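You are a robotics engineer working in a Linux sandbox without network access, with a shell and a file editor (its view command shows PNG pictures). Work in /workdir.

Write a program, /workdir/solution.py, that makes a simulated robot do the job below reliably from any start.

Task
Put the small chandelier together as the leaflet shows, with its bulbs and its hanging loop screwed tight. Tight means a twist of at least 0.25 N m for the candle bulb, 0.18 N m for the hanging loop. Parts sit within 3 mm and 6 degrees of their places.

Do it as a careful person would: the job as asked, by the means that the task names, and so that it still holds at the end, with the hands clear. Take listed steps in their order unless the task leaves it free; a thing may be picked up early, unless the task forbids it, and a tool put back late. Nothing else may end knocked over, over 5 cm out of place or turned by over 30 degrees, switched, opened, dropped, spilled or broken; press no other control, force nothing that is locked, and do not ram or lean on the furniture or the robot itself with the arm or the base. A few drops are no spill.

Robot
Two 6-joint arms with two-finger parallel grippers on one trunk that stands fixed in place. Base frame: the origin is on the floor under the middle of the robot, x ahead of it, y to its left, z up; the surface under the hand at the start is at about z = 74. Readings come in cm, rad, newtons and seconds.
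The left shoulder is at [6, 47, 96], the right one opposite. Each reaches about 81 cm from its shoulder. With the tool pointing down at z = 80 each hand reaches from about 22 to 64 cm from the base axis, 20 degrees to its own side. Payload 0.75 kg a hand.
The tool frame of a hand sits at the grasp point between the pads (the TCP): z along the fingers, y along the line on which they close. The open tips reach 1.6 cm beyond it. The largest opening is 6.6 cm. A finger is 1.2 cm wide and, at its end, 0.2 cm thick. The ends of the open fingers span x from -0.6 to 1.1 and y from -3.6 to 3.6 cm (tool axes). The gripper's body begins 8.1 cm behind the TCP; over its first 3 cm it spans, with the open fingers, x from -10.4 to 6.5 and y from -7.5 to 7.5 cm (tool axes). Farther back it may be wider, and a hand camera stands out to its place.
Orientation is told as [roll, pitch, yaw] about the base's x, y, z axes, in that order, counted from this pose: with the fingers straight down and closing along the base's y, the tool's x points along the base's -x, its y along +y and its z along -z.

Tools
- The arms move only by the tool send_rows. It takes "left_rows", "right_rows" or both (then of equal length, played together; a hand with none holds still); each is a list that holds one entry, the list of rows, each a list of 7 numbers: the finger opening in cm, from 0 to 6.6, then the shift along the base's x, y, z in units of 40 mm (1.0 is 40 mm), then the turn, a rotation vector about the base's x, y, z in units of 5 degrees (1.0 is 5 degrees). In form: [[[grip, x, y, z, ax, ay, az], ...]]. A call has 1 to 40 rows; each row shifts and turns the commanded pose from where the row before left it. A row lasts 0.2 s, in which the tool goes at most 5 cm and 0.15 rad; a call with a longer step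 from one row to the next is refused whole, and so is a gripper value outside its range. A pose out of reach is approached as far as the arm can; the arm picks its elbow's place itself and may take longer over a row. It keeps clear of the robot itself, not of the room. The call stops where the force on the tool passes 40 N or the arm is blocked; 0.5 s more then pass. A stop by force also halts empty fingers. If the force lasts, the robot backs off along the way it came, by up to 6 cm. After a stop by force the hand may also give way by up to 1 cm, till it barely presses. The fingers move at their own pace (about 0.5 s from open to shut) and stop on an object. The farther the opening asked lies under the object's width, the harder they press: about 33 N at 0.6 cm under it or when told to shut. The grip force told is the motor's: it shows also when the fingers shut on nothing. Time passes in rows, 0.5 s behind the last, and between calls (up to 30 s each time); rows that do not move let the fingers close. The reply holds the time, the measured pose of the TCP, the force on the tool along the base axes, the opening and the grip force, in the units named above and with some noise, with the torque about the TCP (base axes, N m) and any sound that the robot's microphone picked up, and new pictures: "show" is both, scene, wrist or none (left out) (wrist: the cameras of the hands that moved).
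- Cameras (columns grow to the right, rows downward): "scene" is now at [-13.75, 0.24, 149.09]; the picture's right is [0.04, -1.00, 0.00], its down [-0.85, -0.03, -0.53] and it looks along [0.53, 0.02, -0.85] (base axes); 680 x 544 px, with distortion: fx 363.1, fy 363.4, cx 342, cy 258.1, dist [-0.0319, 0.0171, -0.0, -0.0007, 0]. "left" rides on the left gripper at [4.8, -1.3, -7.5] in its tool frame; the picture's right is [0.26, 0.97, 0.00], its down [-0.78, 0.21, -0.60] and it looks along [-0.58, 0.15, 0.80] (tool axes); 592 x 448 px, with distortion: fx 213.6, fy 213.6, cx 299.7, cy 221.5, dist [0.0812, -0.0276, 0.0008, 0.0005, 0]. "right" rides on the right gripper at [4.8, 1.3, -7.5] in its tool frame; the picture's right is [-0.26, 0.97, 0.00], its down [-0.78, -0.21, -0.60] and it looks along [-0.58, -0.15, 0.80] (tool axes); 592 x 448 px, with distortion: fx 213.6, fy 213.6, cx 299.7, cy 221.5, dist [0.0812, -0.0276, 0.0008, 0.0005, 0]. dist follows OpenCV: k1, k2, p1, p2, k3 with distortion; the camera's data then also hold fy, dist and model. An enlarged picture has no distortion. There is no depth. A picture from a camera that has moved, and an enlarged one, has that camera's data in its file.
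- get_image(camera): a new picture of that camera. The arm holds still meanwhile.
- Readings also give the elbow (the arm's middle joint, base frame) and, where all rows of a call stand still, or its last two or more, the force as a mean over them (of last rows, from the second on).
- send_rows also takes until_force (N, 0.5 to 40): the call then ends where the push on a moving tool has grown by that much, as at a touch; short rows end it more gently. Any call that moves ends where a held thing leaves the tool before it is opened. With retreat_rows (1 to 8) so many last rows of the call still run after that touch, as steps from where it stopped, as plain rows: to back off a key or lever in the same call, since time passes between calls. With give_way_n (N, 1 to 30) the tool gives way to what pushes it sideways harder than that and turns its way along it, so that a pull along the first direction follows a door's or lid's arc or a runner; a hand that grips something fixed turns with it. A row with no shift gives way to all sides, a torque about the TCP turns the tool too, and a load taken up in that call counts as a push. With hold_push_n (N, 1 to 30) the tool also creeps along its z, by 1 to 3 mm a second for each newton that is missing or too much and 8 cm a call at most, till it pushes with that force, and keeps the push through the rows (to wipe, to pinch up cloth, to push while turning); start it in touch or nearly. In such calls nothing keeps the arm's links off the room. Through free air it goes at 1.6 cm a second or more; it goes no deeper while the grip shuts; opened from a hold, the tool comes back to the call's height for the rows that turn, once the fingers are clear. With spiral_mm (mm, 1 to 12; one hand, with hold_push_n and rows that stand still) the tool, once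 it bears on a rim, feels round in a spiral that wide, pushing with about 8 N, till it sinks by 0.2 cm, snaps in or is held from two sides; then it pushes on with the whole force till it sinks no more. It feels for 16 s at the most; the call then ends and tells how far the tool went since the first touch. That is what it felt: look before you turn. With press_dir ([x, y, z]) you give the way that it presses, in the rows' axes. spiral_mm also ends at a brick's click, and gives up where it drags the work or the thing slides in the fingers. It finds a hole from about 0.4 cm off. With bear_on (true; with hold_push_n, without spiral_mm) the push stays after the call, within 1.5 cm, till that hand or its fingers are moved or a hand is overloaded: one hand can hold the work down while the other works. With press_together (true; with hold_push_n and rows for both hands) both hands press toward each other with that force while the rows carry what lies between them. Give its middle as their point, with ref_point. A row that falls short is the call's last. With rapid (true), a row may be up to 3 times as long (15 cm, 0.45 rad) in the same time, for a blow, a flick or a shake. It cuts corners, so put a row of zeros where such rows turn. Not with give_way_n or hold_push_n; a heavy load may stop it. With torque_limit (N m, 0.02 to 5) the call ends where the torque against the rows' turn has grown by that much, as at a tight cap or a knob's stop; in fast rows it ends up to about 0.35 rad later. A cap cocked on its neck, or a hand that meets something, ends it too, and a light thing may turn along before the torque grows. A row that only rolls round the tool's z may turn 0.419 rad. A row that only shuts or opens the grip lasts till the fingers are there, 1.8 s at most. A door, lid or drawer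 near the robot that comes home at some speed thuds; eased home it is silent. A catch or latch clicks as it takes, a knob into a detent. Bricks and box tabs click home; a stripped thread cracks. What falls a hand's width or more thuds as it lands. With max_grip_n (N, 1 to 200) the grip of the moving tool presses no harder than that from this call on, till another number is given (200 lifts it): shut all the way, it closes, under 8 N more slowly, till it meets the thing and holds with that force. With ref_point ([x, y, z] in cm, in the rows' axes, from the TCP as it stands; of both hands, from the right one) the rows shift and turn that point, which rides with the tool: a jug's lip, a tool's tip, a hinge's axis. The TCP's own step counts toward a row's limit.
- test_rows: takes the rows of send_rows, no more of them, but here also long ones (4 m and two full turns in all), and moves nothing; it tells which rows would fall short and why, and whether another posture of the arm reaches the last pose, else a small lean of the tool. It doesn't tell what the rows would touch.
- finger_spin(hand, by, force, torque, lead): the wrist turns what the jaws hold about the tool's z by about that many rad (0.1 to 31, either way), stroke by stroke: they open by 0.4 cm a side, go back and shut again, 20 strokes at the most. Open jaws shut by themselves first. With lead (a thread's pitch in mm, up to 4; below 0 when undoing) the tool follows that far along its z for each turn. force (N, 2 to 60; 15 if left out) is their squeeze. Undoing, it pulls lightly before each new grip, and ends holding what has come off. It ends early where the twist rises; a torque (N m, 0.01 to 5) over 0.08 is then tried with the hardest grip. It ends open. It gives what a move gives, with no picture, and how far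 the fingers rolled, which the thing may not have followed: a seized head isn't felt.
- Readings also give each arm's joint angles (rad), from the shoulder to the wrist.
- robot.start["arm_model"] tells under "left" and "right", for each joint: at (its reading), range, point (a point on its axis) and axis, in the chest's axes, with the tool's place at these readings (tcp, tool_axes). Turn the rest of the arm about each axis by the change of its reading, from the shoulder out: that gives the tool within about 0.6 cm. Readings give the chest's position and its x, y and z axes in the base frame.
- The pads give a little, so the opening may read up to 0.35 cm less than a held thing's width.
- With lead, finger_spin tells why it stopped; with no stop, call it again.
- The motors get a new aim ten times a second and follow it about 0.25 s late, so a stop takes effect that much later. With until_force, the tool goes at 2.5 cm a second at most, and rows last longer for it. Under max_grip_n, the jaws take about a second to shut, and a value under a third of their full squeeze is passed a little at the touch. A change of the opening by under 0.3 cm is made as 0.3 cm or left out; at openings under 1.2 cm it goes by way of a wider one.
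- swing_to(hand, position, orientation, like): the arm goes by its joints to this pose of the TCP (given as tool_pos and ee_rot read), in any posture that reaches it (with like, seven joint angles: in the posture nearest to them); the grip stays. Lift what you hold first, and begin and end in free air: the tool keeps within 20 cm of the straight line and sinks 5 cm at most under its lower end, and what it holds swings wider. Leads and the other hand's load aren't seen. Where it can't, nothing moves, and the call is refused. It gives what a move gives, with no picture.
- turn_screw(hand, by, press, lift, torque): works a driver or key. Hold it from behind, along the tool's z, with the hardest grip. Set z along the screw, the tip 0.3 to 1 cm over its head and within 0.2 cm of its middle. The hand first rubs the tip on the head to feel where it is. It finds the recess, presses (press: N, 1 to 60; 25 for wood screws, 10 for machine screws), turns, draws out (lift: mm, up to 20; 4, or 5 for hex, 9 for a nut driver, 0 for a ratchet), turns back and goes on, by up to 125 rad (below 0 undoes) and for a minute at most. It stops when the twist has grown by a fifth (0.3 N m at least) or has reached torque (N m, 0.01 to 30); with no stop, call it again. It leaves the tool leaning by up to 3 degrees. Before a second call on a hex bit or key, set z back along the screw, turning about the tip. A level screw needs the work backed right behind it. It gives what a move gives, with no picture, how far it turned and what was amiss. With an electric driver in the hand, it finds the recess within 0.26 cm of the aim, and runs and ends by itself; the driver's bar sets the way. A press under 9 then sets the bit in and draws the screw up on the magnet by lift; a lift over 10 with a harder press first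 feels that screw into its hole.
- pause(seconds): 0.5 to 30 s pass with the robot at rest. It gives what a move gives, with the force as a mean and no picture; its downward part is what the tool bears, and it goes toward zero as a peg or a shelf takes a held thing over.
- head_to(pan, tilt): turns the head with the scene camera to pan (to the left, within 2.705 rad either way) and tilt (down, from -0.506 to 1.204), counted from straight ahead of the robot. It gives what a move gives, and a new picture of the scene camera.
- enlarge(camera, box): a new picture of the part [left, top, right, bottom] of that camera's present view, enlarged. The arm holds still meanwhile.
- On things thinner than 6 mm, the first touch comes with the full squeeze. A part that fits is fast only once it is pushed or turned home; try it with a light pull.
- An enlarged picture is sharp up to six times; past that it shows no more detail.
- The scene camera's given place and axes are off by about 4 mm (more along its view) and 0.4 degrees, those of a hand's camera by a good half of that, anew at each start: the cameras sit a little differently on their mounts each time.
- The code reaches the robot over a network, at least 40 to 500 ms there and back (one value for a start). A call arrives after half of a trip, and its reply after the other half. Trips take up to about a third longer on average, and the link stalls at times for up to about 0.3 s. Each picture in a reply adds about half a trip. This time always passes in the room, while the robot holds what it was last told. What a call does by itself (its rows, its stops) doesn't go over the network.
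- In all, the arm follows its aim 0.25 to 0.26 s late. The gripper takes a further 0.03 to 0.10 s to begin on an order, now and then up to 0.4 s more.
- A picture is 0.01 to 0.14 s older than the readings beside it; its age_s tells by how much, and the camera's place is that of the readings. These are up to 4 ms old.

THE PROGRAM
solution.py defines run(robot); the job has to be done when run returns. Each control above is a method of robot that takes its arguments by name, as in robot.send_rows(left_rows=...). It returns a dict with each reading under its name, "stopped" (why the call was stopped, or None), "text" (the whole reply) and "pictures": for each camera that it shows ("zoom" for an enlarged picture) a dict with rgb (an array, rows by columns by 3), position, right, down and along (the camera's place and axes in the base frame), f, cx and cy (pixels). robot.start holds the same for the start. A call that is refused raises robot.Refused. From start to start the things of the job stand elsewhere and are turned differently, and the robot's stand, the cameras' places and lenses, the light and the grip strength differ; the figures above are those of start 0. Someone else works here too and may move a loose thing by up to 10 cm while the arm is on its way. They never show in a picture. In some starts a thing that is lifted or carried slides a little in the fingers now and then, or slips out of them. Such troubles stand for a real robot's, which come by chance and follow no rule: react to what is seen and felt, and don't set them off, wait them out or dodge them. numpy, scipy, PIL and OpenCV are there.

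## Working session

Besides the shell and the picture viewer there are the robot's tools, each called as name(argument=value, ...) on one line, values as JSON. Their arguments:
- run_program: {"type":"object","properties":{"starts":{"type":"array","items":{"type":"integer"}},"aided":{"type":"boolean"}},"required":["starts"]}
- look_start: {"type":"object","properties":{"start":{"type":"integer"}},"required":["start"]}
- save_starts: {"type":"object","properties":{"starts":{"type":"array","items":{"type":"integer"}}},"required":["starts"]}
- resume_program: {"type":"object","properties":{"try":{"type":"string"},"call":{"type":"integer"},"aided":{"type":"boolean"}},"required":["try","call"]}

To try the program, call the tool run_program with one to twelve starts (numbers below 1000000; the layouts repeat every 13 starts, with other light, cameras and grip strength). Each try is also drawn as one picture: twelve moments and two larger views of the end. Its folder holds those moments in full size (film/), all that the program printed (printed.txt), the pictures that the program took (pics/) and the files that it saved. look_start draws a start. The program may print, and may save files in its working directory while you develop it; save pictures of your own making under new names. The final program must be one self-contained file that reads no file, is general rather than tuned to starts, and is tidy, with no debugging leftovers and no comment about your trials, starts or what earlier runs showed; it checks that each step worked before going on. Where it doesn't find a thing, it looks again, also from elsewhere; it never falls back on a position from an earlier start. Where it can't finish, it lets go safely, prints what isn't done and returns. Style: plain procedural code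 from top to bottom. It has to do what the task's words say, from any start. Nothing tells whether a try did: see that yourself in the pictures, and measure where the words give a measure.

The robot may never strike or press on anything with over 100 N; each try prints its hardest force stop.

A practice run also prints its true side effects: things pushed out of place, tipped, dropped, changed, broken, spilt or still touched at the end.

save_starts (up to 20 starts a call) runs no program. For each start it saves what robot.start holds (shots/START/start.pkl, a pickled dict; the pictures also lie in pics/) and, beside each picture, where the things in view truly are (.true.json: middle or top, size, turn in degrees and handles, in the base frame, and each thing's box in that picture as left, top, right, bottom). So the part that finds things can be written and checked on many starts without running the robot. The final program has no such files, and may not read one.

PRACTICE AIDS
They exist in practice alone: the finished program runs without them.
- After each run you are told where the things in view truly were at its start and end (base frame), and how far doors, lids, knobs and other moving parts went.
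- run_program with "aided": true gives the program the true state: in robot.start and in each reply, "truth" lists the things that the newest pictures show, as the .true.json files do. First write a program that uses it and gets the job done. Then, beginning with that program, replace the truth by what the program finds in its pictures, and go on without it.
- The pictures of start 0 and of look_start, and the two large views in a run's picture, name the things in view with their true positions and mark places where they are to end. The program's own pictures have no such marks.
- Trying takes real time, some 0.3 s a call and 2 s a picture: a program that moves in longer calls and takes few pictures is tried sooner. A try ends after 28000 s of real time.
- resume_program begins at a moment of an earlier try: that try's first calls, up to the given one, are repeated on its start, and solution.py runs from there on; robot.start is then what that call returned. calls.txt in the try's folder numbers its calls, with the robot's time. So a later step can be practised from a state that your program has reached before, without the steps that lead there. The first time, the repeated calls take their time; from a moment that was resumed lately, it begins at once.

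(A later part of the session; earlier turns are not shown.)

View /workdir/tmp/h6012.png

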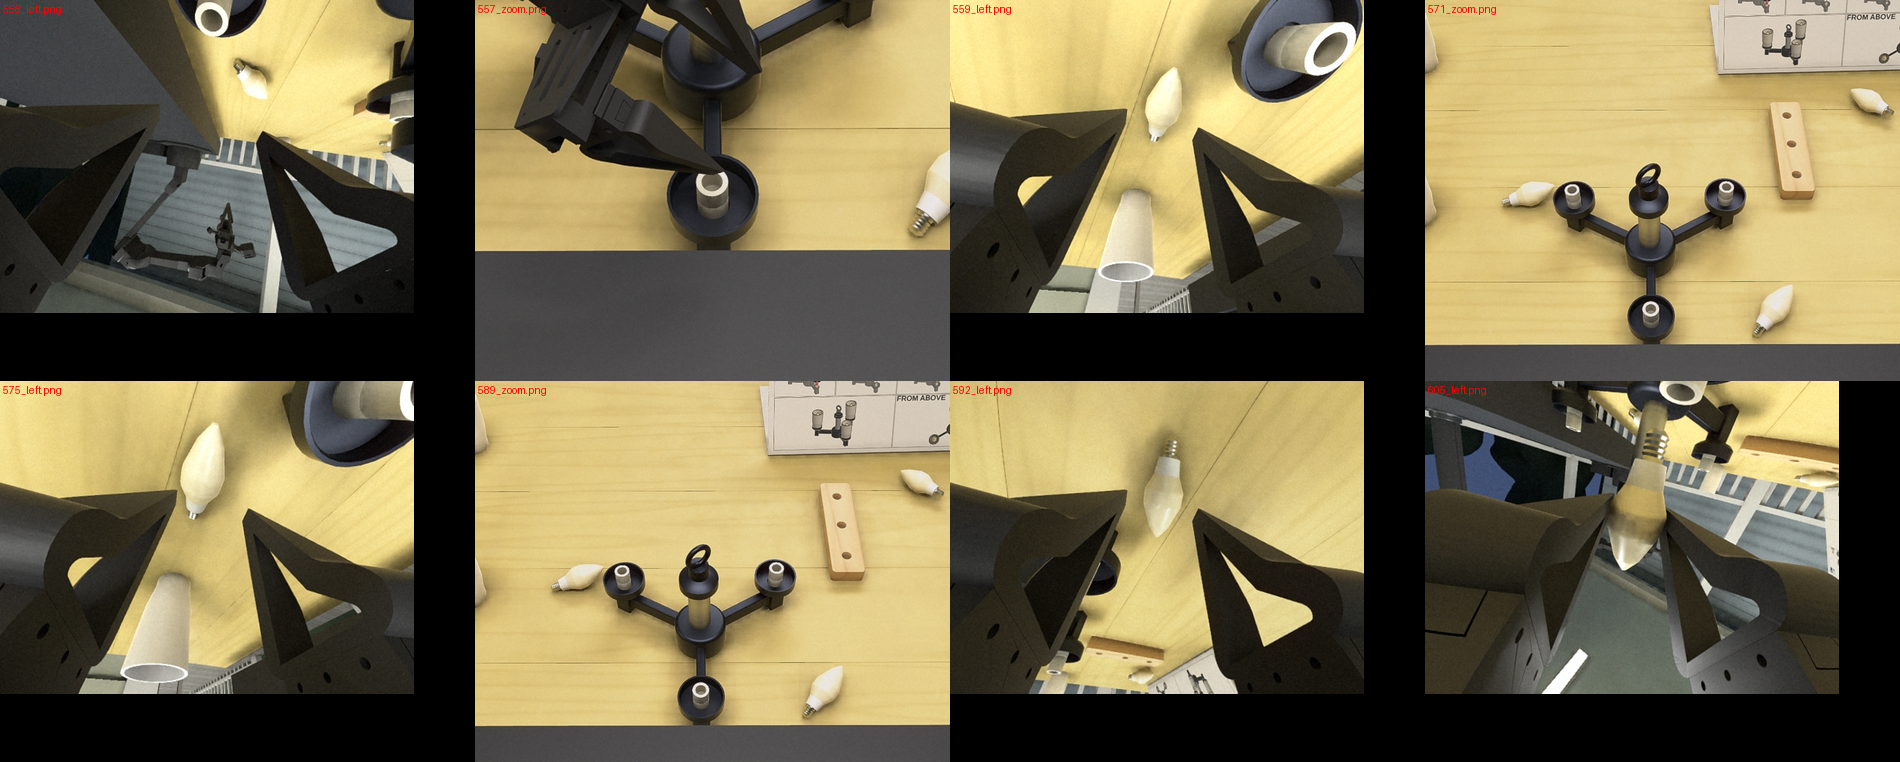

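View /workdir/tmp/h6015.png

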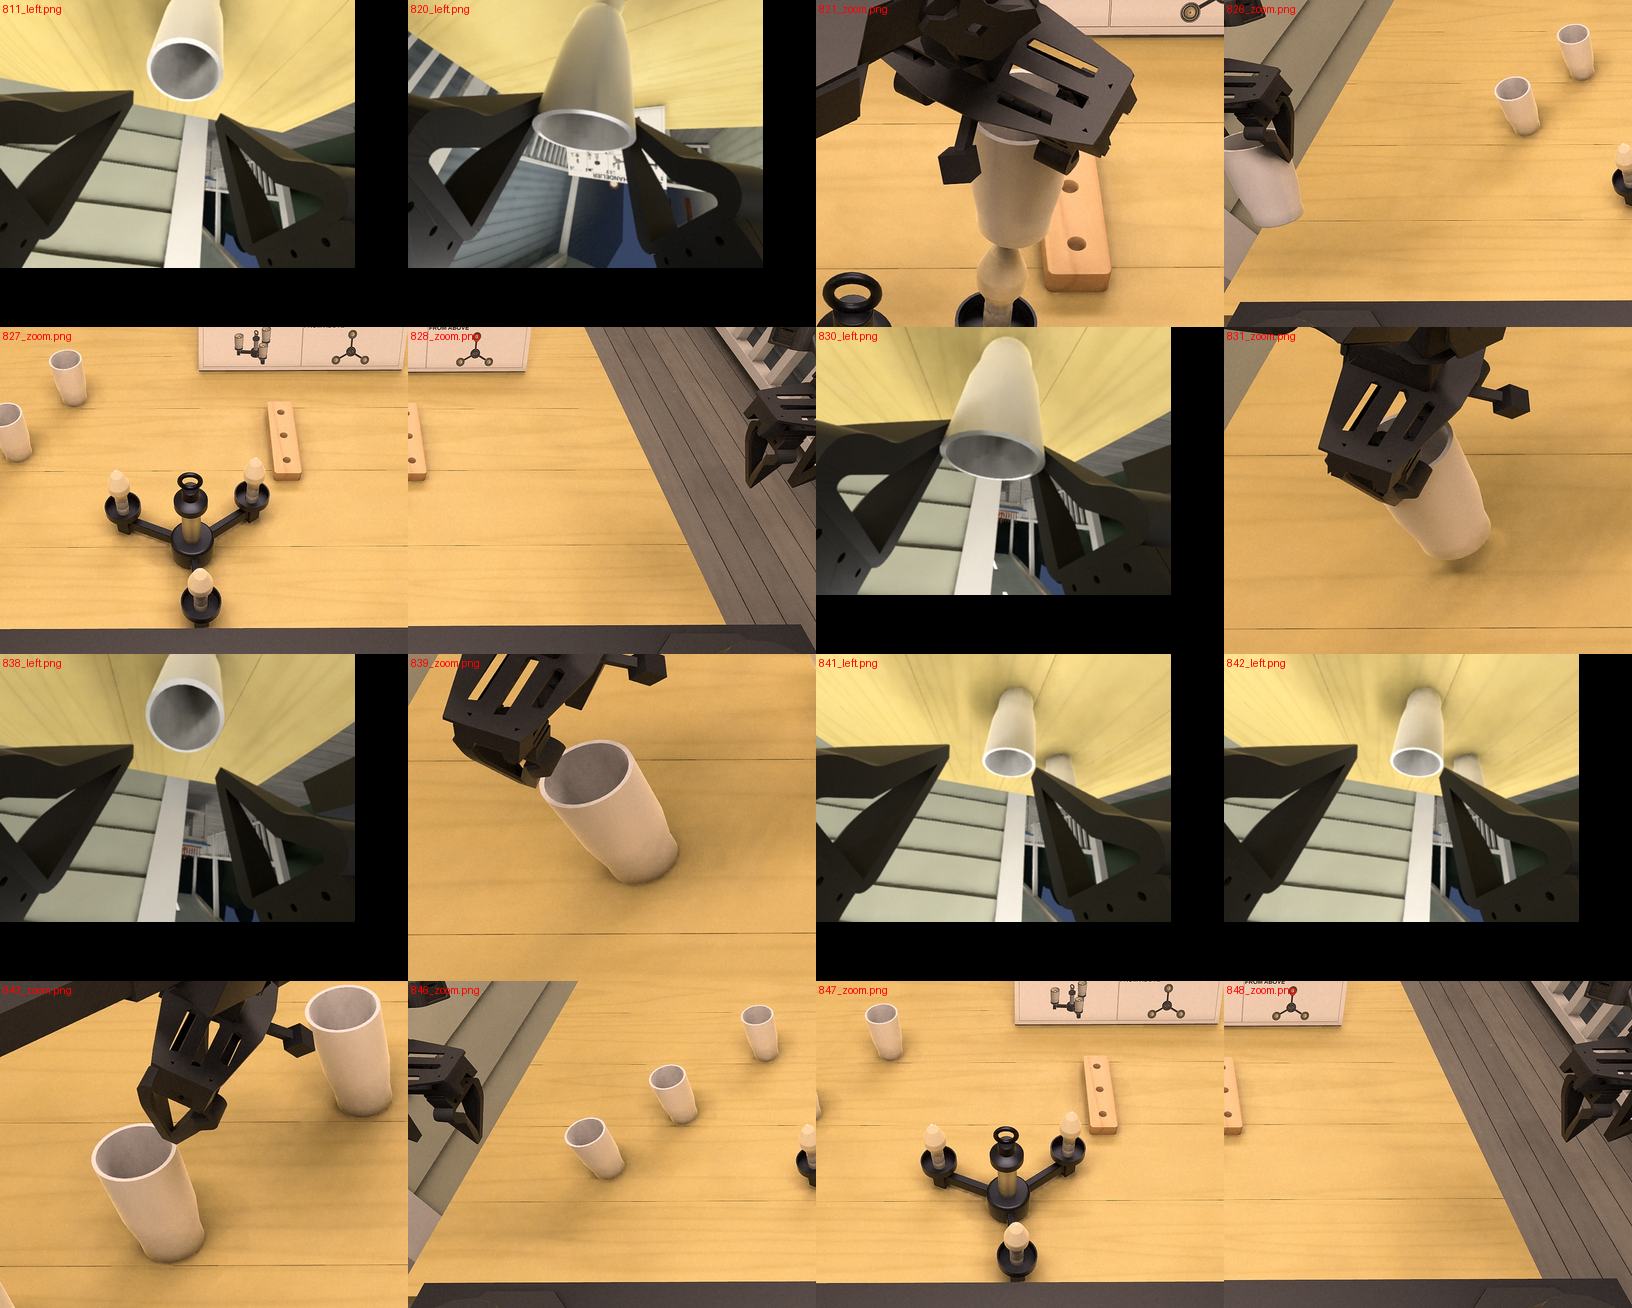

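```bash
cd /workdir && cmp solution.py runs/038_start6012/solution.py && cmp solution.py runs/037_start6000/solution.py && echo "solution.py is the tested file"; python -m py_compile solution.py && echo compiles; grep -nE "^(import|from) " solution.py; grep -nEi "\bopen\(|pickle|truth|imwrite|\.save\(|np\.load|TODO|debug" solution.py; echo "--- troubles"; cat runs/03[78]_start*/printed.txt | sed -E 's/stopped in row [0-9]+ \((left|right) hand\): //; s/the [a-z]+ or a thing near/a part or a thing near/' | sort | uniq -c; echo "tries with a slip: $(grep -l 'held thing left' runs/03[78]_start*/printed.txt | wc -l)"
```

```text
solution.py is the tested file
compiles
12:from functools import partial
14:import cv2
15:import numpy as np
16:from scipy.optimize import least_squares
17:from scipy.sparse.csgraph import dijkstra
18:from scipy.spatial import ConvexHull, cKDTree
19:from scipy.spatial.transform import Rotation
--- troubles
     24 The chandelier is together.
     10 Trouble: a part or a thing near it is not where it was
     17 Trouble: the held thing left the tool; the commanded pose is now the measured one
      1 Trouble: the jaws missed the cup
      2 Trouble: the left hand is held up
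      1 Trouble: the loop did not stay where it was set down
      1 Trouble: the shade cannot be lined up with its place
tries with a slip: 14
```

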